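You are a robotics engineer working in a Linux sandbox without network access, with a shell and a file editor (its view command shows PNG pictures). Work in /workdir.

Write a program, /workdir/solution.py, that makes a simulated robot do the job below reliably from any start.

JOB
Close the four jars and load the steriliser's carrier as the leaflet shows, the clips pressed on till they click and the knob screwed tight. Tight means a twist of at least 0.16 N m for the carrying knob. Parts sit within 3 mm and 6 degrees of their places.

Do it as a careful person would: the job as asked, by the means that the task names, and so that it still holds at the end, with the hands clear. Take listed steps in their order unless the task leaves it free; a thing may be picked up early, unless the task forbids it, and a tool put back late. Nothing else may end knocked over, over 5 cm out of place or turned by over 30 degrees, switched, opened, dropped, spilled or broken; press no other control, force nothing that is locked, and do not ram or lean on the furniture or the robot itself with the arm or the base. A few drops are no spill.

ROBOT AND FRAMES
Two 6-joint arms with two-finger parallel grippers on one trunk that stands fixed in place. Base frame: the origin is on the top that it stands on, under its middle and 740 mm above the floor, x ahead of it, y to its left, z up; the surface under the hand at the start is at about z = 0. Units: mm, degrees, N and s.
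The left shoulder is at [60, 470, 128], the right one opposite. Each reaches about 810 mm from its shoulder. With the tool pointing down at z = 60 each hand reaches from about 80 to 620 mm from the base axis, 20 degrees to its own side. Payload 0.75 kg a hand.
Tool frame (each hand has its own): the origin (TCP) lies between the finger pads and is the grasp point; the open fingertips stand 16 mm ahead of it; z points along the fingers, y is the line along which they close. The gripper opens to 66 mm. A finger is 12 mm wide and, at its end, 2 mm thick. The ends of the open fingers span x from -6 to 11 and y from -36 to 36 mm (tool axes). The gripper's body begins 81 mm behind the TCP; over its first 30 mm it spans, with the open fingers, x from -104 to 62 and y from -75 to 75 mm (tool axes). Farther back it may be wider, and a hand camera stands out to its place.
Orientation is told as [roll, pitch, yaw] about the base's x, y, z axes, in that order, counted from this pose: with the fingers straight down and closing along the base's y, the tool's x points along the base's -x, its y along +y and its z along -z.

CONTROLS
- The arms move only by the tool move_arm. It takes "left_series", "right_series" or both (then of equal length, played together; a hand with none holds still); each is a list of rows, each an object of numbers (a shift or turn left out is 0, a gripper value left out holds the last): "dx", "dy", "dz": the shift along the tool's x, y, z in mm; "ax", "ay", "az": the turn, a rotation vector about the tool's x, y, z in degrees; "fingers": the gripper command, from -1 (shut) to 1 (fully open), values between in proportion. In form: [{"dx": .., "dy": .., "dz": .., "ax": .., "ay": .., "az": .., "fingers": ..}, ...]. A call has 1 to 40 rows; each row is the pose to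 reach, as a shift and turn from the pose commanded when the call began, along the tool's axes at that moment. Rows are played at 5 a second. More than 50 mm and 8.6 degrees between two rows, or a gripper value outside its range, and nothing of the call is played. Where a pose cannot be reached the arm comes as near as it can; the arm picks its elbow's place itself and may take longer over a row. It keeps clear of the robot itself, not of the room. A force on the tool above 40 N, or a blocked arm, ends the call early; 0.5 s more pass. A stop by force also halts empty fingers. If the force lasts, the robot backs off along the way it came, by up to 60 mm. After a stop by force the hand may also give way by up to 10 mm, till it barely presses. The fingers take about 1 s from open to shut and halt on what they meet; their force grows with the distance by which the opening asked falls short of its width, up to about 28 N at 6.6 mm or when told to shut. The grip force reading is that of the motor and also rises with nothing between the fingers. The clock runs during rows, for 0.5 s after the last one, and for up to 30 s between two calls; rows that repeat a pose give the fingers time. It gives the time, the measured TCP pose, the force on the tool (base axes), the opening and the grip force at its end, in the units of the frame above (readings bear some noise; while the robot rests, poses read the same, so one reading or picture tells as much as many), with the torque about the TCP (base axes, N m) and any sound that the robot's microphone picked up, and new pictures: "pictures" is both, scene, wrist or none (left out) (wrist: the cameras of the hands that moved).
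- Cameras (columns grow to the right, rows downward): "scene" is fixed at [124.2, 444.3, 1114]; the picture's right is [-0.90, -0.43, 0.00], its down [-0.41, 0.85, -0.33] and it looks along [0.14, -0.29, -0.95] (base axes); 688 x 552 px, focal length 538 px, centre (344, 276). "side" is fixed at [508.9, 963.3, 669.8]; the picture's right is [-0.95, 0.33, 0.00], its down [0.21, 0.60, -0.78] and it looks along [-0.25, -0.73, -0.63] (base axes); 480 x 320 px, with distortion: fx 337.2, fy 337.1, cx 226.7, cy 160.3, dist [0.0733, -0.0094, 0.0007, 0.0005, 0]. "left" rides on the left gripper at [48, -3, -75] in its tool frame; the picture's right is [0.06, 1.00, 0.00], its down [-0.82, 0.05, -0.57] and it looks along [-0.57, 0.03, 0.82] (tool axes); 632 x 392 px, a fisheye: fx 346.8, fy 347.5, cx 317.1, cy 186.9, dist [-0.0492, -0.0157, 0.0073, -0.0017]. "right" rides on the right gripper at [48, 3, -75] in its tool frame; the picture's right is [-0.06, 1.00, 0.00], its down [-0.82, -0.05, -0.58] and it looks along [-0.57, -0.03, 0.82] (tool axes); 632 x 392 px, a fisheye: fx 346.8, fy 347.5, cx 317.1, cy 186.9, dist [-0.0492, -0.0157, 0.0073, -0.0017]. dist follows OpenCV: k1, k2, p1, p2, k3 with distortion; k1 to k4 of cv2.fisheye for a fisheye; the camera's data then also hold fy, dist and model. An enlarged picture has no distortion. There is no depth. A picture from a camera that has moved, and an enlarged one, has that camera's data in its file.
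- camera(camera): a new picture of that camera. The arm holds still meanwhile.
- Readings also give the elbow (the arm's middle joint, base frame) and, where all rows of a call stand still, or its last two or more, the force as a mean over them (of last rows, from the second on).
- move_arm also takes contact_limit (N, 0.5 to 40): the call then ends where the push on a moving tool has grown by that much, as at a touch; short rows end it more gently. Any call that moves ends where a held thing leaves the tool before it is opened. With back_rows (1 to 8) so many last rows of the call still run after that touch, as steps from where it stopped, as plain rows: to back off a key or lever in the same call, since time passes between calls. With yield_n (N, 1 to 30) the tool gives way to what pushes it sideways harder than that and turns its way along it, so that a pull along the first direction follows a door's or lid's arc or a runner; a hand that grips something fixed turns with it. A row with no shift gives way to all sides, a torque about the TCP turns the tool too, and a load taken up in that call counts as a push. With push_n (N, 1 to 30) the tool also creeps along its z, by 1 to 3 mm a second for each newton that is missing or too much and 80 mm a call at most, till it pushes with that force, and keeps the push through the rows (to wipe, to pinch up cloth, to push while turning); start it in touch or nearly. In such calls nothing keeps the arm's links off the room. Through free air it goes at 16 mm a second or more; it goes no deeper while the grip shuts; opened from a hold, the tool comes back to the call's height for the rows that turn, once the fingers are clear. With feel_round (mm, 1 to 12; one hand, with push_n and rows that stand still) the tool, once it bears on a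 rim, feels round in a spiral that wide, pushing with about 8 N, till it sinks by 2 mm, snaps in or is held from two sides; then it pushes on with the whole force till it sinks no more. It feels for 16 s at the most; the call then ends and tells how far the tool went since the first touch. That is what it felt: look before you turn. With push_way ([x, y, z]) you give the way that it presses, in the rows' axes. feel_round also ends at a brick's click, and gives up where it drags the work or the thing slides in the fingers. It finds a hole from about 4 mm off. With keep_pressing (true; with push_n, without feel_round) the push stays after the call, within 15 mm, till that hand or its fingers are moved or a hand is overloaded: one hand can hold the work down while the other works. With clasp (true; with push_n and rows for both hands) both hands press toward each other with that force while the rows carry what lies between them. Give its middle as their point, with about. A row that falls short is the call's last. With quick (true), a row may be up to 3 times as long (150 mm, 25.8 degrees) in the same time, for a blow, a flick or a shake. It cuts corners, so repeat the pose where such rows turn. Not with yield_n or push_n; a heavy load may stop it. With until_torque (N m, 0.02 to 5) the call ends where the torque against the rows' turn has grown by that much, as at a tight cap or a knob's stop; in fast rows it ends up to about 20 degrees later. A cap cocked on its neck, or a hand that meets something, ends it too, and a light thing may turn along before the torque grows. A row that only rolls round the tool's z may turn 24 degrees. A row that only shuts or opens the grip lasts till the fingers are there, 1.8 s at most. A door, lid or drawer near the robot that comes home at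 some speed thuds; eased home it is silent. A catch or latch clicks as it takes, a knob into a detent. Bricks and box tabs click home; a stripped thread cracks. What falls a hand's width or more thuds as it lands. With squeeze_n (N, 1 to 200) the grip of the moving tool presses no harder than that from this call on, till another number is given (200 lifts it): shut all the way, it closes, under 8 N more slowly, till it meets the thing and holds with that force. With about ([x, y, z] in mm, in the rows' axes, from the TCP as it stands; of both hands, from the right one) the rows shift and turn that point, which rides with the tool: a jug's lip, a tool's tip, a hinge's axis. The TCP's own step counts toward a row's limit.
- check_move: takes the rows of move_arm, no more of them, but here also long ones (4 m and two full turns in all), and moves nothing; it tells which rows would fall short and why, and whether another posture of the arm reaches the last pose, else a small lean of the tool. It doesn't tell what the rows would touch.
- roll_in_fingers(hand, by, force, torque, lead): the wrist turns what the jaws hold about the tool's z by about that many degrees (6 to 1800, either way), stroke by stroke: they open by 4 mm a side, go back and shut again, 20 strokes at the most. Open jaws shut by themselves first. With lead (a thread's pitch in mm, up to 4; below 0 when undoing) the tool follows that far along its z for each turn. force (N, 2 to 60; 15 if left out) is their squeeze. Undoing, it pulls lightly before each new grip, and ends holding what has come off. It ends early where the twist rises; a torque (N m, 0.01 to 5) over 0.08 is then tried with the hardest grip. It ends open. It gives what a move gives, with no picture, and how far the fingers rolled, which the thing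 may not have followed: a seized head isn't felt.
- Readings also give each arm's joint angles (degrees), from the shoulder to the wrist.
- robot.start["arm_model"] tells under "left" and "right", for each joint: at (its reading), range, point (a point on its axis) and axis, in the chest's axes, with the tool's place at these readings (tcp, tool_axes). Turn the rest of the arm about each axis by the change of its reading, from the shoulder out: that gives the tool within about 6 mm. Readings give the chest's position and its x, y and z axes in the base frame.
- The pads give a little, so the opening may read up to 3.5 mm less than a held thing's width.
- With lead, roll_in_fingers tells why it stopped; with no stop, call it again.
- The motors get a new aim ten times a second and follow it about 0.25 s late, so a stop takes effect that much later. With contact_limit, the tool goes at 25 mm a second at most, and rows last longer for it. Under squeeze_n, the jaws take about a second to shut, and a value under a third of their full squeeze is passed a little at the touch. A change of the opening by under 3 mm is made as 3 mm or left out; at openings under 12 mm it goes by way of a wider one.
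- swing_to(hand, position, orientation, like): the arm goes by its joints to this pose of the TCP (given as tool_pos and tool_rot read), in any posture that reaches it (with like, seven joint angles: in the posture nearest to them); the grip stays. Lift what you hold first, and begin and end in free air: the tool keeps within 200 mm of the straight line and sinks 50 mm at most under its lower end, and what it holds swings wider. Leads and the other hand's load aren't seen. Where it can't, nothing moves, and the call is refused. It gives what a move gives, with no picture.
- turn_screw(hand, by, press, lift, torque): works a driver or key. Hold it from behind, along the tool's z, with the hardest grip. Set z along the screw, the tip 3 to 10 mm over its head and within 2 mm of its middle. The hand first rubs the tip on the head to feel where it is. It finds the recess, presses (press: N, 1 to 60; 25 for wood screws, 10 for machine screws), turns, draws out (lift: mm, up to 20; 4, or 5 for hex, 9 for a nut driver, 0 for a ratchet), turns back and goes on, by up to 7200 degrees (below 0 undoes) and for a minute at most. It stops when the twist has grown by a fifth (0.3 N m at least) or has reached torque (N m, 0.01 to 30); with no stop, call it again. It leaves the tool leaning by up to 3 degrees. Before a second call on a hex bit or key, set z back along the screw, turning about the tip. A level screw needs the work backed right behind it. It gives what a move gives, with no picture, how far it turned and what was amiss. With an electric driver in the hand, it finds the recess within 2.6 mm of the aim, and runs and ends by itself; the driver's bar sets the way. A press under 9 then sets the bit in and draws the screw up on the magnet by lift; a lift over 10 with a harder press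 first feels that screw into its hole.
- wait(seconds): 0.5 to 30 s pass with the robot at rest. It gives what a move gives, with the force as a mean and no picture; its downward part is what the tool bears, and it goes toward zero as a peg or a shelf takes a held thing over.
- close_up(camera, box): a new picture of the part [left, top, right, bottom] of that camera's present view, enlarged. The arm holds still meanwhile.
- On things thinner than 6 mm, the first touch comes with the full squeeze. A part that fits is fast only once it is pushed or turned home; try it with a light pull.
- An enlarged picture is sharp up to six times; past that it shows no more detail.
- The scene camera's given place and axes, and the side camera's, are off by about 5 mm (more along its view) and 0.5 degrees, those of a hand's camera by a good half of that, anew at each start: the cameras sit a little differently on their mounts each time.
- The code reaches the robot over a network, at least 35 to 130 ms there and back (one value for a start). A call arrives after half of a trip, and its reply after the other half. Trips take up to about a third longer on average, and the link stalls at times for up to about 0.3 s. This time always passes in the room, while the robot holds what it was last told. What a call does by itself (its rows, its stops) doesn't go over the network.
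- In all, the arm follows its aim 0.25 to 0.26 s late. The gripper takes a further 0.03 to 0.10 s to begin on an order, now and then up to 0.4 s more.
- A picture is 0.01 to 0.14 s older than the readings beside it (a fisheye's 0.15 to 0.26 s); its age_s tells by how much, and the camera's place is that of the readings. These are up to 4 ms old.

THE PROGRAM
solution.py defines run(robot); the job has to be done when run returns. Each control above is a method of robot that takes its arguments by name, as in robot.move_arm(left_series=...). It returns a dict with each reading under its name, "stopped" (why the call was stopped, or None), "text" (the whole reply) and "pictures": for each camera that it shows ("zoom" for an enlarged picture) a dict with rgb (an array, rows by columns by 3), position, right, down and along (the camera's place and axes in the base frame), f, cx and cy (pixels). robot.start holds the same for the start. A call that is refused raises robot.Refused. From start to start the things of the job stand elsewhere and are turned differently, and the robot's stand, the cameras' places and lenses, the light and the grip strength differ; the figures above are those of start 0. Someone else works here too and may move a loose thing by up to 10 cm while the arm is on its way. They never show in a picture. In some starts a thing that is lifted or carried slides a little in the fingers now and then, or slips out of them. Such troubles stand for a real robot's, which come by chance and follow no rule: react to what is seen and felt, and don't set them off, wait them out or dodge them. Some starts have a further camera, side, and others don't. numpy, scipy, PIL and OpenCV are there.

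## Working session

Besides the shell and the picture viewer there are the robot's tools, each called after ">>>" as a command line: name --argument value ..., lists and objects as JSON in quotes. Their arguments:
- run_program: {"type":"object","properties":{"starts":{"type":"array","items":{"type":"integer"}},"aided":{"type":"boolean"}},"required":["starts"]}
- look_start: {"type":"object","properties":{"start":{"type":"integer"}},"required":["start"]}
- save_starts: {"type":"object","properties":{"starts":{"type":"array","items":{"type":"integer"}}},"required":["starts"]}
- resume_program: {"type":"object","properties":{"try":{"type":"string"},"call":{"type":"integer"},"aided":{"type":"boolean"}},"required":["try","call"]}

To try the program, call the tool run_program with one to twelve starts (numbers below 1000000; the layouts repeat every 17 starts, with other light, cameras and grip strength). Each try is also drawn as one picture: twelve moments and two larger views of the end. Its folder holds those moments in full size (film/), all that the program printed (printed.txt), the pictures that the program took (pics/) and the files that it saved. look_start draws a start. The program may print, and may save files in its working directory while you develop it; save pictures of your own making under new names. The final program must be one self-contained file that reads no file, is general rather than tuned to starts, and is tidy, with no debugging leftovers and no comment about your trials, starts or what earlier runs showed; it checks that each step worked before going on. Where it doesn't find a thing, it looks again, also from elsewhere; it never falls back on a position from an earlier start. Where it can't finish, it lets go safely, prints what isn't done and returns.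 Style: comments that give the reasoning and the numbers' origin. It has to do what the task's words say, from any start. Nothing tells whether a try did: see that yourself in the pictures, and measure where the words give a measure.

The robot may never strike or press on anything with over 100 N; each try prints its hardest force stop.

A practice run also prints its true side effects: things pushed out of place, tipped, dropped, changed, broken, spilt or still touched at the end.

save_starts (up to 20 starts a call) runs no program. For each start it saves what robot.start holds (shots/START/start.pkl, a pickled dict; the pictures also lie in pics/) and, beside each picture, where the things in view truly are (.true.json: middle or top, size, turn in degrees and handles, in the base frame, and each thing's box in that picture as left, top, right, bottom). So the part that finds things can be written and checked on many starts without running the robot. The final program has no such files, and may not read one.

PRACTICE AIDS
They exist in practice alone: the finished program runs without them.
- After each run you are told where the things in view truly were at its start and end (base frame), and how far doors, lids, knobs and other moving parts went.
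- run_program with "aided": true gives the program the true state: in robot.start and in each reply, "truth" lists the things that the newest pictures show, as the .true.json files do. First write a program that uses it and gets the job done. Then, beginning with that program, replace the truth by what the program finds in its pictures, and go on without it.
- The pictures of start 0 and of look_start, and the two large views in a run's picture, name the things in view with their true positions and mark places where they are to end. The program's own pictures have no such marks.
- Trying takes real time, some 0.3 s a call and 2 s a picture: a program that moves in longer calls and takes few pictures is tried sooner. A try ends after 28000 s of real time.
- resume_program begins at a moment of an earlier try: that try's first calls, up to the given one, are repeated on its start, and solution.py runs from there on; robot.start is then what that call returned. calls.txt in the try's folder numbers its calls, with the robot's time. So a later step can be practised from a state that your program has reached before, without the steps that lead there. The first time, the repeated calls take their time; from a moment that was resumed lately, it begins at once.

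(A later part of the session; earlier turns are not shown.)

```bash
cd /workdir && cat src/h_bench.py
```

```text
# ---------------------------------------------------------------------------------------------
# What stands where, and where the arms truly are
# ---------------------------------------------------------------------------------------------

OPEN_HAND = hand_balls(FULL_OPENING)
FOLDED = [-35, 112, 0, 103, 0]      # shoulder to wrist, with the fingertips 260 mm above the table
FAR_WALL = block(1000, 0, 2000, 0, (150, 2000))
ANYWHERE = block(400, 0, 195, 0, (300, 700))    # the table, as high as the thermometer


def levelled(pose):
    """The pose set upright on the table."""
    return shift(*pose[:2, 3]) @ turn("z", bearing(pose[:3, 0]))


def viewpoints(arm, point, distances, slants, blocks):
    """The postures from which the hand camera sees the point, just beyond the fingertips."""
    around, slant, roll, distance = grid(np.arange(0, 360, 30), slants, np.arange(0, 360, 45), distances).T
    cameras = (shift(*point) @ turn("z", around) @ turn("y", slant) @ turn("z", roll)
               @ shift(0, 0, distance) @ turn("x", 169))
    postures = arm.solve(cameras @ inverse(arm.mount))
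    postures = postures[arm.allows(postures) & (np.abs(postures[:, 3]) < 70) & (postures[:, 4] > 25)]
    return postures[arm_clearance(arm, postures, OPEN_HAND, blocks) > 30]


class Calibration:
    """Finds an arm's errors from hand pictures of its own fingers and of the empty carrier."""

    VIEWS = 9
    MODEL_ERROR = [0.25, 0.25, 0.25, 0.05, 0.05, 0.05]  # what the chain leaves unexplained

    def __init__(self, arm, carrier):
        self.arm, self.carrier = arm, carrier
        self.doubt = np.diag(arm.SPREAD)    # its columns are the ways in which the errors may be off
        self.fingers = None

    @staticmethod
    def sighting(view, fit, floor):
        """A fit as the camera sees it, and the matrix that turns a miss into standard deviations."""
        axes = np.kron(np.eye(2), view.pose[:3, :3])
        covariance = np.linalg.inv(axes.T @ fit.weight @ axes + 1e-4 * np.eye(6)) + np.diag(np.square(floor))
        return inverse(view.pose) @ fit.pose, np.linalg.cholesky(np.linalg.inv(covariance)).T

    def best_postures(self, blocks):
        """Pick, one by one, the views that tell the most about the errors."""
        arm = self.arm
        postures = viewpoints(arm, self.carrier[:3, 3] + [0, 0, 30], [260, 330], [10, 25, 40], blocks)
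        seen = [inverse(arm.camera(postures, arm.errors + 0.01 * way)) @ self.carrier for way in (0, *self.doubt)]
        slopes = np.stack([gap(pose, seen[0]) / 0.01 / self.MODEL_ERROR for pose in seen[1:]], -1)
        gains, known, chosen = np.swapaxes(slopes, 1, 2) @ slopes, np.eye(24), []
        for _ in range(self.VIEWS):
            chosen.append(np.argmax(np.linalg.slogdet(known + gains)[1]))
            known = known + gains[chosen[-1]]
            gains[chosen[-1]] = 0
        return sorted(postures[chosen], key=lambda joints: joints[5])

    def see_fingers(self, views):
        arm = self.arm
        views = [view.at(arm.mount) for view in views]
        for view in views:
            view.hidden = np.zeros_like(view.hidden)
        fit = Fit(finger_shape(FULL_OPENING), views, np.eye(4), about(arm.mount[:3, 3], np.eye(4), arm.SPREAD[arm.MOUNT]),
                  widths=(25, 18, 12, 8, 6, 4, 3, 2, 1.5, 1.5))
        if fit.score < 0.6:
            raise Trouble(f"the {arm.side} camera does not make out its fingers")
        self.fingers = self.sighting(views[0], fit, [0.1] * 6)

    def see_carrier(self, joints, view):
        """The carrier as this view shows it, searched for wherever the errors may yet put it."""
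        view = view.at(self.arm.camera(joints))
        errors = self.arm.errors + np.random.default_rng(0).normal(size=(80, 24)) @ self.doubt.T
        guesses = view.pose @ inverse(self.arm.camera(joints, errors)) @ self.carrier
        loose, across = [20, 20, 20, 3, 3, 3], view.pose[:3, :3]
        fit = locate(CARRIER_SHAPE, view, guesses, loose, 12, 3, across)
        closer = [nudge(fit.pose, [*(depth * across[:, 2]), 0, 0, 0]) for depth in (0, -3, 3, -6, 6)]
        fit = locate(CARRIER_SHAPE, view, closer, loose, 4, 1, across, keep=2)
        log('cal',self.arm.side,round(fit.score,2),round(fit.seen,2))  # DEV
        return [(joints, *self.sighting(view, fit, self.MODEL_ERROR))] if fit.score > 0.74 else []

    def solve(self, sightings):
        """Fit the errors to the sightings, and tell how many of these agree with the result."""
        arm = self.arm
        joints, seen, scales = map(np.array, zip(*sightings))

        def misses(amounts):
            errors = arm.USUAL + arm.SPREAD * amounts
            carrier = scales @ gap(inverse(arm.camera(joints, errors)) @ self.carrier, seen)[..., None]
            fingers = self.fingers[1] @ gap(inverse(nudge(arm.mount, errors[arm.MOUNT])), self.fingers[0])
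            return np.concatenate([carrier.ravel(), fingers, amounts])

        result = optimize.least_squares(misses, (arm.errors - arm.USUAL) / arm.SPREAD, loss="soft_l1", f_scale=2)
        arm.errors = arm.USUAL + arm.SPREAD * result.x
        self.doubt = arm.SPREAD[:, None] * np.linalg.cholesky(np.linalg.inv(result.jac.T @ result.jac))
        log('cal miss',length(result.fun[:-30].reshape(-1, 6)))  # DEV
        return np.sum(length(result.fun[:-30].reshape(-1, 6)) < 8)

    def run(self, blocks):
        arm, shots, sightings = self.arm, [], []
        outline = apply(self.carrier, np.vstack([grid([-88, 88], [-88, 88], [0]), [0, 0, STUD_TOP]]))
        for posture in self.best_postures(blocks):
            arm.go(route(arm, posture, OPEN_HAND, blocks))
            shots.append((arm.joints, arm.picture(outline, 35)))
        self.see_fingers([arm.lens] + [view for _, view in shots[::2]])
        for shot in shots:
            sightings += self.see_carrier(*shot)
            if sightings:
                self.solve(sightings)
        # The first views were searched with little to go by, so all are looked at once more.
        sightings = [sighting for shot in shots for sighting in self.see_carrier(*shot)]
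        if len(sightings) < 7 or self.solve(sightings) < 7:
            raise Trouble(f"the {arm.side} camera's views of the carrier do not agree")


class Bench:
    """The arms, the scene camera and all that is known about the things on the table."""

    def __init__(self, robot):
        self.robot = robot
        self.arms = [Arm(robot, "left"), Arm(robot, "right")]
        self.scene = View(robot.start["pictures"]["scene"])
        self.things = []
        self.parked = set()
        self.glimpsed = set()   # things that only one picture has shown so far
        self.lost = []          # things that were not where they were thought to be
        self.unsafe = []        # blocks that cover where a missing thing may stand
        self.table = None       # what off_table() tells

    def all(self, *kinds):
        return [thing for thing in self.things if thing.kind in kinds]

    @property
    def carrier(self):
        return self.all(CARRIER)[0]

    def blocks(self, *leave_out):
        return [*ROBOT_BLOCKS, FAR_WALL, *self.unsafe,
                *(part for thing in self.things if thing not in leave_out for part in thing.blocks())]

    def pillars(self, thing):
        """What may stand between a camera and the thing that it looks at."""
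        return [(*other.pose[:2, 3], 27, other.points[:, 2].max()) for other in self.all(*JARS, LID)
                if lean(other.pose) < 10 and length((other.pose - thing.pose)[:2, 3]) > 20]

    def from_edge(self, poses):
        """How far these poses are inside the table's edge."""
        cells = (np.searchsorted(axis[:-1], poses[..., i, 3]) for i, axis in enumerate((PLAN_X, PLAN_Y)))
        return -self.table[tuple(cells)]

    def bulk(self, arm):
        """The balls that ride with this hand, and the blocks that they have to keep clear of."""
        return hand_balls(arm.opening), self.blocks()

    def go_by_joints(self, arm, posture, pace=40):
        arm.go(route(arm, posture, *self.bulk(arm)), pace)

    def go_to(self, arm, tool):
        self.go_by_joints(arm, arm.solve(tool))

    # ----- clearing the view

    def park(self, arm, waist=90):
        """Fold the arm over its foot and swing it aside, out of the other's way and the camera's."""
        waist = np.copysign(waist, SHOULDERS[arm.side][1, 3])
        if arm not in self.parked:
            self.go_by_joints(arm, np.array([arm.joints[0], *FOLDED]))
        if abs(arm.joints[0] - waist) > 5:
            arm.go([[arm.joints[0], *FOLDED], [waist, *FOLDED]])
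        self.parked.add(arm)

    def stow(self, arm):
        """Swing the arm behind the table, where it hides the least from the scene camera."""
        self.park(arm, 155)
        arm.go([[arm.joints[0], -15, 100, 0, 95, 0]])

    def clear_view(self):
        for arm in sorted(self.arms, key=lambda arm: arm in self.parked):
            self.stow(arm)

    def use(self, arm):
        """Only one arm works at a time, so that the two never meet."""
        for other in set(self.arms) - self.parked - {arm}:
            self.park(other)
        if arm in self.parked:
            arm.go([[arm.joints[0], *FOLDED], [0, *FOLDED]])
            self.parked.remove(arm)

    # ----- the scene camera

    def without_robot(self, view):
        view.hide(grid([-45, 45], [-45, 45], [0, 60]), 2)
        for arm in self.arms:
            upper, fore, tool = arm.links(arm.joints)
            for link, corners in ((SHOULDERS[arm.side], grid([-75, 75], [-75, 75], [-128, -40])),
                                  (SHOULDERS[arm.side] @ turn("z", 45), grid([-80, 80], [-80, 80], [-128])),
                                  (upper, grid([-25, 25], [-40, 40], [0, 300])),
                                  (upper, grid([-20, 90], [-50, 50], [265, 335])),
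                                  (fore, grid([0, 300], [-25, 25], [-25, 25])),
                                  (tool, grid([-100, 55], [-25, 25], [-135, -80])),
                                  (tool, grid([-30, 30], [-70, 70], [-200, -60])),
                                  (tool, grid([-15, 15], [-1, 1], [-60, 16]) * [1, arm.opening / 2 + 10, 1])):
                view.hide(apply(link, corners), 2)
        return view

    def close_up(self, points):
        box = self.scene.box_round(points, 8, self.scene.size[0] / self.scene.size[1])
        shot = self.robot.close_up(camera="scene", box=box)["pictures"]["zoom"]
        return self.without_robot(View(shot).at(self.scene.pose))

    def overview(self):
        """The scene picture three times enlarged, pieced together from nine close-ups."""
        whole = self.robot.camera(camera="scene")["pictures"]["scene"]
        (width, height), centre = self.scene.size, 3 * self.scene.centre
        canvas = np.zeros((3 * height, 3 * width, 3), np.uint8)
        for left, top in itertools.product(*(np.linspace(0, size * 2 // 3, 3, dtype=int) for size in (width, height))):
            box = [int(v) for v in (left, top, min(width, left + width // 3 + 1), top + height // 3)]
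            tile = View(self.robot.close_up(camera="scene", box=box)["pictures"]["zoom"])
            # Each close-up has its own exposure, which would leave edges at the seams.
            gain = whole["rgb"][box[1]:box[3], box[0]:box[2]].mean() / tile.rgb.mean()
            zoom = 3 * self.scene.focal[0] / tile.focal[0]
            cv2.warpAffine((tile.rgb * gain).clip(0, 255).astype(np.uint8),
                           np.column_stack([zoom * np.eye(2), centre - zoom * tile.centre]),
                           canvas.shape[1::-1], canvas, cv2.INTER_LINEAR, cv2.BORDER_TRANSPARENT)
        view = View(dict(whole, rgb=canvas, f=3 * self.scene.focal[0], fy=3 * self.scene.focal[1], cx=centre[0], cy=centre[1]))
        SAVE.setdefault('overviews',[]).append(pack(self.without_robot(view.at(self.scene.pose))))  # DEV
        return self.without_robot(view.at(self.scene.pose))

    def measure_carrier(self, rough):
        """The empty carrier's exact pose. Since it stands level, it also shows the scene camera's error."""
        view = self.close_up(rough.points)
        fit = locate(CARRIER_SHAPE, view, [nudge(rough.pose, [0, 0, z, 0, 0, yaw])
                                           for z in (0, -8, 8) for yaw in (0, -2, 2)], [8, 8, 10, 0.7, 0.7, 5], 4, 0.8)
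        # Only the tube tells one quarter turn from another.
        fit = max((Fit(CARRIER_SHAPE, [view], fit.pose @ turn("z", quarter), [2, 2, 5, 0.5, 0.5, 2])
                   for quarter in (0, 90, 180, 270)), key=lambda fit: fit.score)
        log('scene carrier',to_six(fit.pose),fit.score)  # DEV
        if fit.score < 0.7:
            raise Trouble("the carrier is not clearly seen")
        self.scene.pose = levelled(fit.pose) @ inverse(fit.pose) @ self.scene.pose
        return Thing(CARRIER, levelled(fit.pose))

    # ----- finding everything

    def missing(self):
        return [kind for kind in KINDS if len(self.all(kind)) < kind.count]

    def add_from(self, view, least=0.0):
        """Take up the missing things that the view shows by at least this margin, and tell where else they may be."""
        hints = []
        for kind in self.missing():
            found = search(kind, view, self.things)[:kind.count - len(self.all(kind))]
            log('  found',kind.name,['%s %.2f/%.2f'%(t.middle.round(),t.cue,t.score) for t,_ in found])  # DEV
            sure = [thing for thing, margin in found if margin >= least]
            self.things += sure
            self.glimpsed.update(sure)
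            hints += [thing.middle for thing, margin in found if margin < least]
        # Until the tall things have been found, they may stand anywhere.
        self.unsafe = [] if self.all(THERMOMETER) and self.all(LEAFLET) else [ANYWHERE]
        return hints

    def postures_over(self, spot, distances, slants):
        """The nearer arm that can look at the spot, and its postures for that, the steepest first."""
        for arm in sorted(self.arms, key=lambda arm: length(SHOULDERS[arm.side][:3, 3] - spot)):
            postures = viewpoints(arm, spot, distances, slants, self.blocks())
            if len(postures):
                self.use(arm)
                steepness = unit(arm.camera(postures)[:, :3, 3] - spot)[:, 2] - np.abs(postures[:, 5]) / 2000
                return arm, postures[np.argsort(-steepness)]
        return None, []

    def picture_from(self, arm, posture, points=None):
        self.go_by_joints(arm, posture)
        if arm.opening < FULL_OPENING - 3:      # shut fingers hide the middle of the view
            arm.set_fingers(FULL_OPENING)
        return arm.picture(points)

    def views_of(self, spots):
        """A wide picture from a hand's camera of each spot that an arm gets over."""
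        for spot in spots:
            arm, postures = self.postures_over(spot, [330, 400], [0, 15, 30])
            if arm:
                log('look_around',spot,[k.name for k in self.missing()])  # DEV
                yield self.picture_from(arm, postures[0])

    @staticmethod
    def spots_left(view):
        """Spots all over the table; first those of which this view shows the least."""
        spots = grid([120, 330, 540], np.arange(-600, 601, 200), [0])
        blind = ndimage.uniform_filter(1.0 - plan_view(view, 0)[1], 100)
        return spots[np.argsort(-blind[np.searchsorted(PLAN_X, spots[:, 0]), np.searchsorted(PLAN_Y, spots[:, 1])])]

    def set_up(self):
        """Find the things and calibrate both arms."""
        self.unsafe = [ANYWHERE]
        self.clear_view()
        view = self.overview()
        rough = search(CARRIER, view, [])
        if not rough:
            raise Trouble("the carrier is not seen")
        self.things = [self.measure_carrier(rough[0][0])]
        view = view.at(self.scene.pose)
        view.layers = {}
        self.table = off_table(view)
        spots = [*self.add_from(view, 0.05), *self.spots_left(view)]
        log('missing',[k.name for k in self.missing()])  # DEV
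        for arm in self.arms:
            self.use(arm)
            Calibration(arm, self.carrier.pose).run(self.blocks())
        for view in self.views_of(itertools.takewhile(lambda _: self.missing(), spots)):
            SAVE.setdefault('looks',[]).append(pack(view))  # DEV
            self.add_from(view)
        self.unsafe = []
        snap(self);[log(t.kind.name,to_six(t.pose)) for t in self.things]  # DEV

    # ----- finding a thing again

    def two_views(self, thing):
        """Close pictures of a thing's place, from above and from about 30 degrees aside."""
        spot, reach = thing.middle * [1, 1, 0] + 15 * UP, np.ptp(thing.kind.points, axis=0).max() / 2 + 20
        arm, postures = self.postures_over(spot, np.array([170, 230, 300]) + 0.7 * reach, [12, 30, 45, 55])
        if not arm:
            return []
        eyes, square, pillars = arm.camera(postures)[:, :3, 3], grid([-1, 0, 1], [-1, 0, 1], [0]), self.pillars(thing)
        hidden = np.array([1 - unobstructed(spot + 15 * square, eye, pillars).mean() for eye in eyes])
        sights, first = unit(eyes - spot), np.argmin(hidden + np.linspace(0, 1, len(eyes)))
        aside = np.argmin(travel(postures - postures[first]) / 60 + 8 * np.abs(sights @ sights[first] - 0.85) + 6 * hidden)
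        outline = np.vstack([spot + reach * square, thing.points])
        return [self.picture_from(arm, posture, outline) for posture in postures[[first, aside]]]

    def examine(self, thing):
        """Tell whether the thing lies here, and find how: after a fall it may lean or be overturned.

        One picture allows many poses, so a second one has to bear the pose out.
        """
        views, shape, best = self.two_views(thing), thing.kind.shape, (0, thing.pose)
        levels = {0, *(6 * round(part[-1] / 6) for other in self.things for part in other.blocks()
                       if part[-1] < 130 and beside(*thing.middle[:2], part) < 10)}
        shifts = grid(np.arange(-24, 25, 3), np.arange(-24, 25, 3), [0])
        for tips, tilt in (([], 2), ([14, 30], 12)):
            if not views or best[0] > thing.kind.enough[2] + 0.2:
                break
            for start in scan(shape, views[0], ways_to_lie(thing, levels, tips), shifts, 3, 10, ()):
                middle = Thing(thing.kind, start).middle
                first = Fit(shape, views[:1], start, about(middle, start, [6, 6, 8, tilt, tilt, 10]),
                            widths=np.geomspace(3, 0.3, 8) * views[0].scale(start))
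                second = locate(shape, views[1], [first.pose], about(middle, first.pose, [2, 2, 3, 2, 2, 2]), 4, 1,
                                views[1].pose[:3, :3], keep=1, centred=True)
                score = min(first.judged().score, second.judged().score) * (min(first.seen, second.seen) > 0.4)
                best = max(best, (score, second.pose), key=lambda pair: pair[0])
            log('EXAMINE',thing.kind.name,thing.middle,levels,tips,'score %.2f'%best[0],to_six(best[1]),lean(best[1]));[show(v,shape,best[1]) for v in views];truth(thing.kind.name,thing.middle)  # DEV
        thing.pose = best[1]
        return best[0] > thing.kind.enough[2]

    def sightings(self, kind, lost):
        """Where a missing thing may lie: close to where it was lost, or else anywhere on the table."""
        others = [thing for thing in self.things if thing.kind is not kind]
        outside = [thing for thing in others if length((thing.pose - self.carrier.pose)[:2, 3]) > 107]

        def in_view(view, hidden, doubt):
            SAVE.setdefault('finds',[]).append((kind.name,pack(view),[(t.kind.name,t.pose) for t in self.things]))  # DEV
            found = search(kind, view, hidden, fallen=True)
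            log('  found',kind.name,['%s %.2f/%.2f'%(t.middle.round(),t.cue,t.score) for t,_ in found])  # DEV
            return [thing for thing, margin in found
                    if margin > -doubt and not any(thing.near(known, 25) for known in self.all(kind))][:2]

        # It may also have fallen into the carrier, but the glints there pass for much, so that comes last.
        close = list(self.views_of([lost.middle * [1, 1, 0]] if lost else []))
        for view in close:
            yield from in_view(view, others, 0.3)
        if lost:
            yield Thing(kind, lost.pose)
        self.clear_view()
        overview = self.overview()
        spots = self.spots_left(overview)
        yield from in_view(overview, others, 0.2)
        for view in [*close, overview]:
            yield from in_view(view, outside, 0.3)
        for view in self.views_of(spots):
            yield from in_view(view, others, 0.2)
            yield from in_view(view, outside, 0.05)

    def find(self, kind, lost=None):
        """Search till one more thing of this kind is found, or there is nowhere left to look."""
        # It may have been moved by 10 cm, and stand in the way there.
        self.unsafe = [block(*lost.middle[:2], np.ptp(kind.points[:, 2]) + 6, 130)] if lost else []
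        # What has been lost at one place again and again is likely a shadow or a glint.
        ruled_out = [thing for thing in self.lost if thing.kind is kind
                     and sum(other.kind is kind and other.near(thing, 10) for other in self.lost) > 3]
        try:
            for thing in self.sightings(kind, lost):
                if not any(length((thing.middle - other.middle)[:2]) < 12 for other in ruled_out):
                    ruled_out.append(copy.copy(thing))
                    if self.examine(thing) and not any(thing.near(known, 8) for known in self.all(kind)):
                        self.things.append(thing)
                        return
        finally:
            self.unsafe = []
```

```bash
cd /workdir && cat src/f_shapes.py && cat src/i_plan.py
```

```text
# ---------------------------------------------------------------------------------------------
# The things, as measured in close-ups from many sides
# ---------------------------------------------------------------------------------------------

def darkness(colours):
    return -np.minimum(colours.mean(-1), 110)


def finger_shape(opening):
    """The three edges of each finger that the hand camera sees against the background."""
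    (left, *_, tip_left), (_, right, _, tip_right), (inner, *_, tip_inner), (_, outer, _, tip_outer) = (
        finger_outline(opening, [-40, -20, 0, 16]))
    lines = [([tip_right - 1, tip_inner, 16], [tip_left + 1, tip_inner, 16], [0, -1, 1]),
             ([tip_left, tip_inner, 16], [left, inner, -40], [-1, -1, 0]),
             ([tip_right, tip_outer, 16], [right, outer, -20], [1, 1, 0])]
    return Shape(*(edge(*(np.multiply(v, [1, side, 1]) for v in (start, end, out, out)), (1, 1, 1), step=1.5)
                   for start, end, out in lines for side in (1, -1)), tone=darkness)


# The carrier's frame has the thermometer's tube on its y axis. Its tray stands on feet, 6 mm high.
RING_RADIUS, RING_TOP, TUBE_Y, TUBE_TOP = 66.05, 26.0, 88.05, 62.1
FLOOR, SEAT_LEVEL, RIM_TOP, WASHER_TOP, STUD_TOP = 9.0, 12.0, 22.0, 135.0, 147.0
RINGS = turn("z", [45, 135, 225, 315]) @ shift(RING_RADIUS)
CARRIER_SHAPE = Shape(
    lathe((0, 6, UNSEEN), (107, 6, (0, 0.3, 0)), (107, RIM_TOP, SHARP), (102.9, RIM_TOP, SHARP),
          (102.9, FLOOR, UNSEEN), step=6),
    moved(RINGS, lathe((29.8, FLOOR, UNSEEN), (29.8, RING_TOP, SHARP), (27.9, RING_TOP, SHARP), (27.9, FLOOR, HOLLOW),
                       (0, FLOOR, UNSEEN), step=4)),
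    moved(shift(0, TUBE_Y), lathe((11.2, RING_TOP, UNSEEN), (11.2, TUBE_TOP, SHARP), (9.65, TUBE_TOP, SHARP),
                                  (9.65, FLOOR, UNSEEN), step=2)),
    lathe((3.95, 46, UNSEEN), (3.95, 121, OUTLINE), (3.95, 122, UNSEEN), step=5),
    lathe((0, 132, UNSEEN), (9, 132, OUTLINE), (9, 134.4, SOFT), (3.9, WASHER_TOP, UNSEEN), (3.9, 146, OUTLINE),
          (3, STUD_TOP, SOFT), (0, STUD_TOP, UNSEEN), step=1.5))


def orangeness(colours):
    """High on a seal, and about nothing on wood, steel and glass."""
    return colours @ np.float32([1.0, -1.6, 0.6])


def greenness(colours):
    """Clear glass hardly differs in brightness from what lies behind it, but it tints it green."""
    tint = cv2.GaussianBlur(colours @ np.float32([-0.3, 1, -0.7]) / (colours[..., 1] + 10), (0, 0), 0.8)
    return np.clip(1200 * (tint - np.median(tint[::4, ::4])), -70, 150)


def brightness(colours):
    return colours[..., 0]


def warmth(colours):
    return colours @ np.float32([1.5, 0.0, -1.5])


# Round things have their origin in the middle of their underside.
JAR_SHAPE = Shape(lathe(
    (0, 0, UNSEEN), (24, 0, (0, 0.6, 0)), (25.7, 2.5, (0, 0.6, 0)), (25.7, 68, (0, 0.1, 0)), (28.6, 72, OUTLINE),
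    (28.6, 77, OUTLINE), (0, 77, UNSEEN)), tone=greenness, clear=True)
# From close above, the thin wall hardly shows and the fruit's edges mislead; the flange is plain.
FLANGE_SHAPE = Shape(lathe((0, 72, UNSEEN), (28.6, 72, OUTLINE), (28.6, 77, OUTLINE), (0, 77, UNSEEN), step=1.5),
                     tone=greenness, clear=True)
LID_SHAPE = Shape(lathe(
    (0, 0, UNSEEN), (15.5, 0, (0.4, 0.4, 0.4)), (18.2, 6.9, (0.3, 0.3, 0.3)), (28.5, 6.9, (0.2, 1, 0.2)),
    (28.5, 15.4, (0, 1, 0.2)), (27, 17, (0, 1, 0.3)), (0, 17, UNSEEN)))
KNOB_SHAPE = Shape(lathe(
    (0, 0, UNSEEN), (11, 0, (0, 0.6, 0)), (11, 19.3, UNSEEN), (18, 19.3, (0, 0.5, 0)), (18, 29, OUTLINE),
    (17.4, 31.5, OUTLINE), (15.6, 33, OUTLINE), (0, 33, UNSEEN), step=1.5), tone=darkness)
# The thermometer's steel foot mirrors what is round it, so only its scale and its cap count.
CAP_LEVEL = 177.0
CAP_SHAPE = Shape(lathe((0, -6.2, UNSEEN), (8.5, -6.2, OUTLINE), (8.5, 6.3, OUTLINE), (7.9, 7, OUTLINE), (0, 7, UNSEEN),
                        step=1.2))
THERMOMETER_SHAPE = Shape(moved(shift(0, 0, CAP_LEVEL), CAP_SHAPE.edges),
                          lathe((0, 55.8, UNSEEN), (7.25, 55.8, OUTLINE), (7.25, 58, UNSEEN), step=1.2),
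                          lathe((7.25, 56, UNSEEN), (7.25, 160, OUTLINE), step=4))


def seal_shape():
    """The ring, with its tab along x."""
    ring = lathe((23.1, 0.4, UNSEEN), (28.6, 0.4, OUTLINE), (28.6, 2.8, OUTLINE), (23.1, 2.8, OUTLINE),
                 (23.1, 0.4, OUTLINE), (28.6, 0.4, UNSEEN))
    tab = cuboid(26, 39.3, -5, 5, 1, 2.4, OUTLINE, step=0.8)
    return Shape(ring[(ring[:, 0] < 25) | (np.abs(ring[:, 1]) > 6)], tab[tab[:, 0] > 29.5], tone=orangeness)


def clip_shape():
    """The bar along x with its origin under the middle, the legs below and the block on top."""
    leg = [(29.8, 0), (29.8, -17), (32.8, -23.4), (34, -23.4), (32.4, 1.6)]
    band = prism(leg + [(-x, z) for x, z in leg[::-1]], -7, 7, SOFT, step=2)
    top = cuboid(-13.1, 13.1, -6.8, 6.8, 1.6, 10.4, SOFT, step=1.5)
    return Shape(moved(turn("x", 90), band), top[top[:, 2] > 2])


def stand_shape():
    body = cuboid(-28, 28, -28, 28, 5, 45, SOFT)
    return Shape(cuboid(-39.8, 39.8, -39.8, 39.8, 1, 5, OUTLINE), body[body[:, 2] > 5.1],
                 lathe((12, 45, UNSEEN), (8, 45, SOFT), (8, 30, UNSEEN)))


RACK_SHAPE = Shape(cuboid(-40, 40, -166, 166, 0, 5, OUTLINE, step=5), tone=warmth)
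# An A3 sheet that leans back by 30 degrees; its origin is the middle of its lower edge.
LEAFLET_SHAPE = Shape(moved(turn("y", 30), cuboid(0, 1, -210, 210, 0, 301, OUTLINE, step=8)), tone=brightness)


# ---------------------------------------------------------------------------------------------
# Ways to hold each thing, and which of them the arms can use
# ---------------------------------------------------------------------------------------------

TIP, TIP_HALF = np.array([3.25, 0.0, 16.0]), 5.0    # the middle and half width of the fingertips' edge


class Grip:
    """The tool's pose on a thing and the width that it meets there.

    Its cost is added to a plan's. Some grips only serve to shift a thing, not to seat it, and some
    only hold a thing that hangs plumb. With others the fingers are in the way, and the thing has to
    drop the last millimetres. A light, thin part may be met askew, by any of the angles in skews:
    the closing fingers turn it straight.
    """

    def __init__(self, pose, width, cost=0.0, seats=True, plumb=False, drop=0.0, skews=(0,)):
        self.pose, self.width, self.cost = pose, width, cost
        self.seats, self.plumb, self.drop, self.skews = seats, plumb, drop, grid(skews, [0])
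        self.opening = min(FULL_OPENING, width + 13 + max(skews) / 10)

    def tool(self, poses, skews):
        """The tool's poses on the thing, turned about the fingertips: round the upright, and sideways."""
        yaw, roll = np.moveaxis(skews, -1, 0)
        tools = poses @ self.pose @ shift(*TIP) @ turn("x", roll) @ shift(*-TIP)
        x, y, _ = np.moveaxis(apply(tools, [TIP])[..., 0, :], -1, 0)
        dip = np.abs(tools - poses @ self.pose)[..., 2, 1] * self.opening / 2     # of the lower finger
        return shift(x, y, dip / 2) @ turn("z", yaw) @ shift(-x, -y) @ tools


def pinch(height, tilt, depth=0.0):
    """Fingers that close along y and reach depth beyond the point at this height on the z axis.

    They lean by tilt; above 0 the camera is on the upper side.
    """
    return shift(0, 0, height) @ turn("y", 180 + tilt) @ shift(0, 0, depth) @ shift(*-TIP)


def pinch_above(floor, tilt):
    """A pinch for low things: the tip's lower corner is at floor, 3 mm beyond the z axis at most."""
    sin, cos = np.sin(np.radians(tilt)), np.cos(np.radians(tilt))
    return shift(-np.clip(tilt / 10, -2, 2) * cos, 0, floor + TIP_HALF * abs(sin)) @ pinch(0, tilt)


def touch(height, tilt):
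    """Fingertips that press, with their lower corners, on a level at this height."""
    sin, cos = np.sin(np.radians(tilt)), np.cos(np.radians(tilt))
    return shift(-np.sign(tilt) * TIP_HALF * cos) @ pinch(height + TIP_HALF * abs(sin), tilt)


def seal_grips():
    """A ring squashes when it is gripped across, so it is taken by its tab or by its wall."""
    # The camera is on the ring's side of the tab, and the hand leans away from the ring if at all.
    grips = [Grip(shift(35.5 + tilt / 40) @ pinch_above(-0.5, tilt), 10) for tilt in (0, 10, 20, 30, 40)]
    # At the wall, the inner finger has to clear the jar's lip, 4 mm above the seat, as the hand sags by 2.
    # Leaning fingers hold the wall by their corners, and may tip the ring. From one side they hide the tab.
    return grips + [Grip(turn("z", around) @ shift(25.85) @ turn("z", side) @ pinch_above(-0.5, tilt), 5.5,
                         0.5 + abs(tilt) / 30 + 0.3 * (side * (180 - around) < 0), drop=6.5)
                    for around in range(30, 360, 30) for side in (90, -90) for tilt in (0, 15, -15, 30, -30)]


def clip_grips():
    sides = turn("z", [0, 180])     # the camera may be on either side
    # By the ends of the block, 3 mm from the bar. At 45 degrees this takes a lying clip and stands it up.
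    grips = []
    for angle in (0, 20, 45, 60):
        sin, cos = np.sin(np.radians(angle)), np.cos(np.radians(angle))
        tip = shift(0, -min(angle / 22, 5.5 - TIP_HALF * cos), 4 + TIP_HALF * sin) @ turn("z", 90)
        grips += [Grip(tip @ side @ pinch(0, tilt), 26.2, 0.2, tilt >= -20, skews=(0, 10, -10))
                  for side, tilt in zip(sides, (angle, -angle))]
    tilts, skews = (0, 15, -15, 30, -30, 42, -45, -52), (0, 15, -15, 30, -30)
    # Standing, by the sides of the block.
    grips += [Grip(pinch_above(2, tilt), 14, skews=skews if abs(tilt) > 40 else (0,)) for tilt in tilts]
    # Lying, across the bar and the block, or from the open side by a leg.
    lying = turn("x", -90)
    grips += [Grip(lying @ shift(0, -5.2) @ side @ pinch_above(-5, tilt), 10.4, 0, False, skews=skews)
              for side in sides for tilt in tilts]
    grips += [Grip(lying @ shift(x, 13) @ turn("z", 90) @ side @ pinch_above(-5, way * tilt), 3.5, 0.6, False, skews=skews)
              for x in (-31.5, 31.5) for side, way in zip(sides, (1, -1)) for tilt in (30, 42, 52)]
    return grips


class Handling:
    """How a kind of thing is moved.

    turns are those about its z axis after which it is the same. It first meets its seat at the
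    height mouth above it, and may be set down on the way in the poses of rests. In the hand, where
    it is close and plain to see, its edges have to fit with at least the score sure. Where it is
    cramped, the fingers may lean sideways by one of rolls, and tip it as they close.
    """

    def __init__(self, grips, turns, mouth, rests, sure, rolls=(0,)):
        self.grips, self.turns, self.mouth, self.rests, self.sure = grips, turn("z", turns), mouth, rests, sure
        self.lift = mouth + 10      # so far it is lifted straight out of a place
        self.leeway = grid([0, -5, 5], rolls)

    def skews(self, grip, cramped):
        return (grip.skews[:, None] + self.leeway).reshape(-1, 2) if cramped else grip.skews


ROUND, TILTS = np.arange(0, 360, 15), (0, 10, -10, 20, -20, 30, -30, 40, -40)
YAWS = turn("z", np.arange(0, 360, 30))
# Leaning by these, the hand can turn a round thing from its side onto its foot, or from its head onto its side.
OVERTURNS = (45, -45, -60, 90, -90, 120, 135, -135)
JAR_HANDLING = Handling(
    # It hangs from its flange. A lying jar is held at its middle, where its weight has no lever.
    [Grip(pinch(74.5, tilt, 10), 57.2, plumb=True) for tilt in TILTS]
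    + [Grip(pinch(74.5, tilt, 4), 57.2, 0.6, False, plumb=True) for tilt in (55, -60, -70)]
    + [Grip(pinch(42, tilt, 10), 51.4, 0.3, False) for tilt in OVERTURNS],
    ROUND, RING_TOP - SEAT_LEVEL, [np.eye(4), *(YAWS @ JAR_ON_SIDE.pose)], 0.35)
HANDLING = {
    **{kind: JAR_HANDLING for kind in JARS},
    SEAL: Handling(seal_grips(), [0], 4, [*YAWS], 0.72),
    # The tips stay above the underside of the rim, which comes to lie on the seal. Where there is no
    # room round it, they only just reach its middle, or take it by its spigot if it is overturned.
    LID: Handling([Grip(pinch_above(8, tilt), 57) for tilt in (*TILTS, -50)]
                  + [Grip(shift(4.5 * np.sign(tilt)) @ pinch_above(8, tilt), 57, 3, False) for tilt in (40, -45, -60)]
                  + [Grip(pinch(11.2, tilt, 2), 57, 1, False) for tilt in OVERTURNS]
                  + [Grip(turn("x", 180) @ pinch_above(-6.4, tilt), 35, 1.5, False) for tilt in (0, 25, -25, 45, -45)],
                  ROUND, 7, [np.eye(4), LID_OVERTURNED.pose, *(YAWS @ LID_ON_EDGE.pose)], 0.6),
    CLIP: Handling(clip_grips(), [0, 180], 23.4, [*(YAWS @ CLIP_ON_SIDE.pose), *(YAWS[:6] @ CLIP_ON_LEGS.pose)],
                   0.45, (0, -10, 10, -20, 20)),
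    # The wrist's roll turns the knob, so the tool's axis runs through it and leans as little as it can.
    KNOB: Handling([Grip(shift(0, 0, 26) @ turn("y", 180 + tilt), 36, min(abs(tilt) / 25, 0.8), abs(tilt) <= 20)
                    for tilt in (*TILTS, 3, -3, 6, -6, 15, -15, -52)]
                   + [Grip(pinch(25, tilt, 4), 36, 1, False) for tilt in OVERTURNS],
                   ROUND, STUD_TOP - WASHER_TOP, [np.eye(4), *(YAWS @ KNOB_ON_SIDE.pose)], 0.45),
    # Held by its cap, it hides its own foot and the tube from the camera, so the stem is preferred.
    THERMOMETER: Handling([Grip(pinch(176, tilt, 6), 16.6, 0.8 + (tilt < 0), plumb=True) for tilt in (0, 25, -25)]
                          + [Grip(pinch(150, tilt, depth), 14.6, 0.5 * (tilt < 0) - 0.3 * (tilt / 40) ** 2 + 2 / depth)
                             for tilt in (45, 60, 75, -45, -60, -75) for depth in (8, 3)],
                          ROUND, TUBE_TOP - SEAT_LEVEL, [], 0.45),
}
BACK_OFF = shift(0, 0, -28)     # this far back along the fingers, the open hand is clear of any thing


def posture_cost(arm, tools):
    """How awkward these tool poses are for the arm. The risk of one more move counts as 1."""
    joints = arm.solve(tools)
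    _, _, elbow, forearm, wrist, roll = np.moveaxis(joints, -1, 0)
    room = np.minimum(elbow - JOINT_LOW[2], np.min(np.minimum(joints - JOINT_LOW, JOINT_HIGH - joints), -1))
    cost = (0.3 * ((180 - lean(tools)) / 40) ** 2 + 0.4 * np.exp(-np.abs(room) / 6)
            + 0.15 * (forearm / 90) ** 2 + 0.04 * (roll / 160) ** 2 + 0.3 * np.exp(-np.abs(wrist - JOINT_LOW[4]) / 15))
    return np.where(arm.allows(joints), cost, np.inf)


def stance_cost(arm, tools, openings, lift, blocks=None):
    """The cost of taking or leaving a thing with the tool at these poses, open and shut."""
    cost = np.maximum(posture_cost(arm, tools), posture_cost(arm, shift(0, 0, lift) @ tools))
    able = np.isfinite(cost)
    if blocks is not None and able.any():
        # The fingertips may come right down to what the thing lies on, hence the 3 mm.
        passed = shift(0, 0, 3) @ np.array([tools[able], tools[able] @ BACK_OFF, shift(0, 0, lift) @ tools[able]])
        joints, balls = arm.solve(passed), np.unique(np.vstack([*map(hand_balls, openings)]), axis=0)
        gaps = arm_clearance(arm, joints, balls, blocks, 20).min(0)
        crowding = 0.5 * np.exp(-arm_clearance(arm, joints[0], behind_tips(balls), blocks, 20).clip(0) / 6)
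        cost[able] += np.where((gaps > 1.5) & arm.allows(joints[1]), crowding, np.inf)
    return cost


def turn_costs(arm, handling, grip, poses, blocks, skews=None):
    """The cost of a grip for each skew, each of a thing's poses and each of its turns.

    Skews are for picking up. Then the pose is a measured one, which may be sunk 2.5 mm into the table.
    """
    cost = np.where(grip.plumb & (lean(poses) > 15), np.inf, grip.cost / 2)[:, None]
    poses, skews = (poses, np.zeros((1, 2))) if skews is None else (shift(0, 0, 2.5) @ poses, skews)
    tools = grip.tool(poses[:, None] @ handling.turns, skews[:, None, None])
    return (stance_cost(arm, tools, (grip.opening, grip.width), handling.lift, blocks) + cost
            + (np.abs(skews) @ [1 / 40, 1 / 10])[:, None, None])


def grip_costs(arms, handling, poses, blocks=None):
    """For each of a thing's poses, each arm and each grip, the cost at the best of its turns."""
    return np.moveaxis([[turn_costs(arm, handling, grip, poses, blocks).min((0, 2))
                         for grip in handling.grips] for arm in arms], 2, 0)


def picking_costs(arms, thing, blocks):
    """For each arm and grip the cost of picking the thing up; in a cramped place, with more skews."""
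    handling = HANDLING[thing.kind]
    for cramped in (False, True):
        costs = np.array([[turn_costs(arm, handling, grip, thing.pose[None], blocks, handling.skews(grip, cramped)).min()
                           for grip in handling.grips] for arm in arms])
        if np.isfinite(costs).any():
            break
    return costs + cramped


def best_turn(arm, thing, grip, pose, blocks, picking=False):
    """Of the poses in which the thing is the same, the one that suits the arm best, and the skew."""
    handling = HANDLING[thing.kind]
    for skews in [handling.skews(grip, cramped) for cramped in (False, True)] if picking else [None]:
        costs = turn_costs(arm, handling, grip, pose[None], blocks, skews)[:, 0]
        if np.isfinite(costs.min()):
            skew, best = np.unravel_index(costs.argmin(), costs.shape)
            return pose @ handling.turns[best], skews[skew] if picking else None
    raise Trouble(f"the {arm.side} hand has no room for the {thing.kind.name}")


def free_spots(blocks):
    """Places on the table with room for any of the things and the fingers, and how crowded they are."""
    spots = grid(np.arange(110, 540, 40), np.arange(-440, 441, 40), [0])
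    room = beside(spots[:, :1], spots[:, 1:2], np.array(blocks).T).min(1)
    return spots[room > 55], 0.6 * np.exp(-(room[room > 55] - 55) / 25)


def plan(arms, thing, seat, blocks, seat_blocks, failures, coming=()):
    """The first move of the cheapest way to a seat: arm, grip, and where to (None for the seat).

    Where no one grip will do, the thing is set down on the table on the way, up to three times.
    Obstacles are checked only at those stops that the cheapest way comes to use. failures holds
    the pairs of arm and grip that have gone wrong; others get their turn first. With blocks that
    are yet to come, the first move goes to a stop, where the thing is to wait.
    """
    handling = HANDLING[thing.kind]
    poses = np.array([thing.pose, seat])
    costs = np.array([picking_costs(arms, thing, blocks), *1.5 * grip_costs(arms, handling, poses[1:], seat_blocks)])
    costs[1] += [0 if grip.seats else np.inf for grip in handling.grips]
    costs += [[0.2 * failures.count((arm, grip)) ** 2 for grip in handling.grips] for arm in arms]
    crowding, blocks = np.zeros(2), [*blocks, *coming]
    # What stands upright is not laid down again.
    rests = np.array([rest for rest in handling.rests if lean(rest) < 45 or lean(thing.pose) > 45])
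    if len(rests) and (coming or np.min(costs[0] + costs[1]) > 1):
        spots, crowded = free_spots(blocks)
        stops = (shift(*spots.T)[:, None] @ rests).reshape(-1, 4, 4)
        poses, costs = np.vstack([poses, stops]), np.vstack([costs, grip_costs(arms, handling, stops) + 0.05])
        costs[2:] += np.tile(clear_of_table(handling, rests), (len(spots), 1))[:, None]
        crowding = np.append(crowding, np.repeat(crowded, len(rests)))
    unchecked = np.isfinite(costs) & (np.arange(len(poses)) > 1)[:, None, None]
    while True:
        remaining = np.where(np.arange(len(poses)) == 1, 0, np.inf)
        for _ in range(4):
            onward = costs + (remaining + crowding)[:, None, None]
            totals = 1 + costs + onward.min(0)
            if coming:
                totals[0] = 1 + costs[0] + onward[2:].min(0, initial=np.inf)
            remaining = np.minimum(remaining, totals.min((1, 2)))
        if not np.isfinite(remaining[0]):
            raise Lost(thing, "cannot be brought to its place from where it seems to be")
        way, moves = [0], []
        while way[-1] != 1:
            moves.append(np.unravel_index(totals[way[-1]].argmin(), totals.shape[1:]))
            first = 2 if coming and way == [0] else 1
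            way.append(first + onward[first:, moves[-1][0], moves[-1][1]].argmin())
        doubtful = [(a, g, stop) for (a, g), *ends in zip(moves, way, way[1:]) for stop in ends if unchecked[stop, a, g]]
        if not doubtful:
            log('plan',[(arms[a].side,int(g),round(180-float(lean(poses[n]@handling.grips[g].pose))),poses[n][:2,3].round().tolist()) for (a,g),n in zip(moves,way[1:])],round(remaining[0],2))  # DEV
            return arms[moves[0][0]], handling.grips[moves[0][1]], None if way[1] == 1 else poses[way[1]]
        for a, g, stop in doubtful:
            # Checking the next best stops along with it takes hardly longer.
            batch = np.append(np.argsort(np.where(unchecked[:, a, g], onward[:, a, g], np.inf))[:25], stop)
            batch = batch[unchecked[batch, a, g]]
            if len(batch):
                costs[batch, a, g] = turn_costs(arms[a], handling, handling.grips[g], poses[batch], blocks)[0].min(1)
                unchecked[batch, a, g] = False


def clear_of_table(handling, rests):
    """For each rest and grip, 0 if the hand stays above the table and else an endless cost."""
    tools = shift(0, 0, 3) @ rests[:, None] @ handling.turns
    return np.transpose([np.where(clearance(carried(tools @ grip.pose, hand_balls(grip.opening)), []).max(1) > 1.5,
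                                  0, np.inf) for grip in handling.grips])
```

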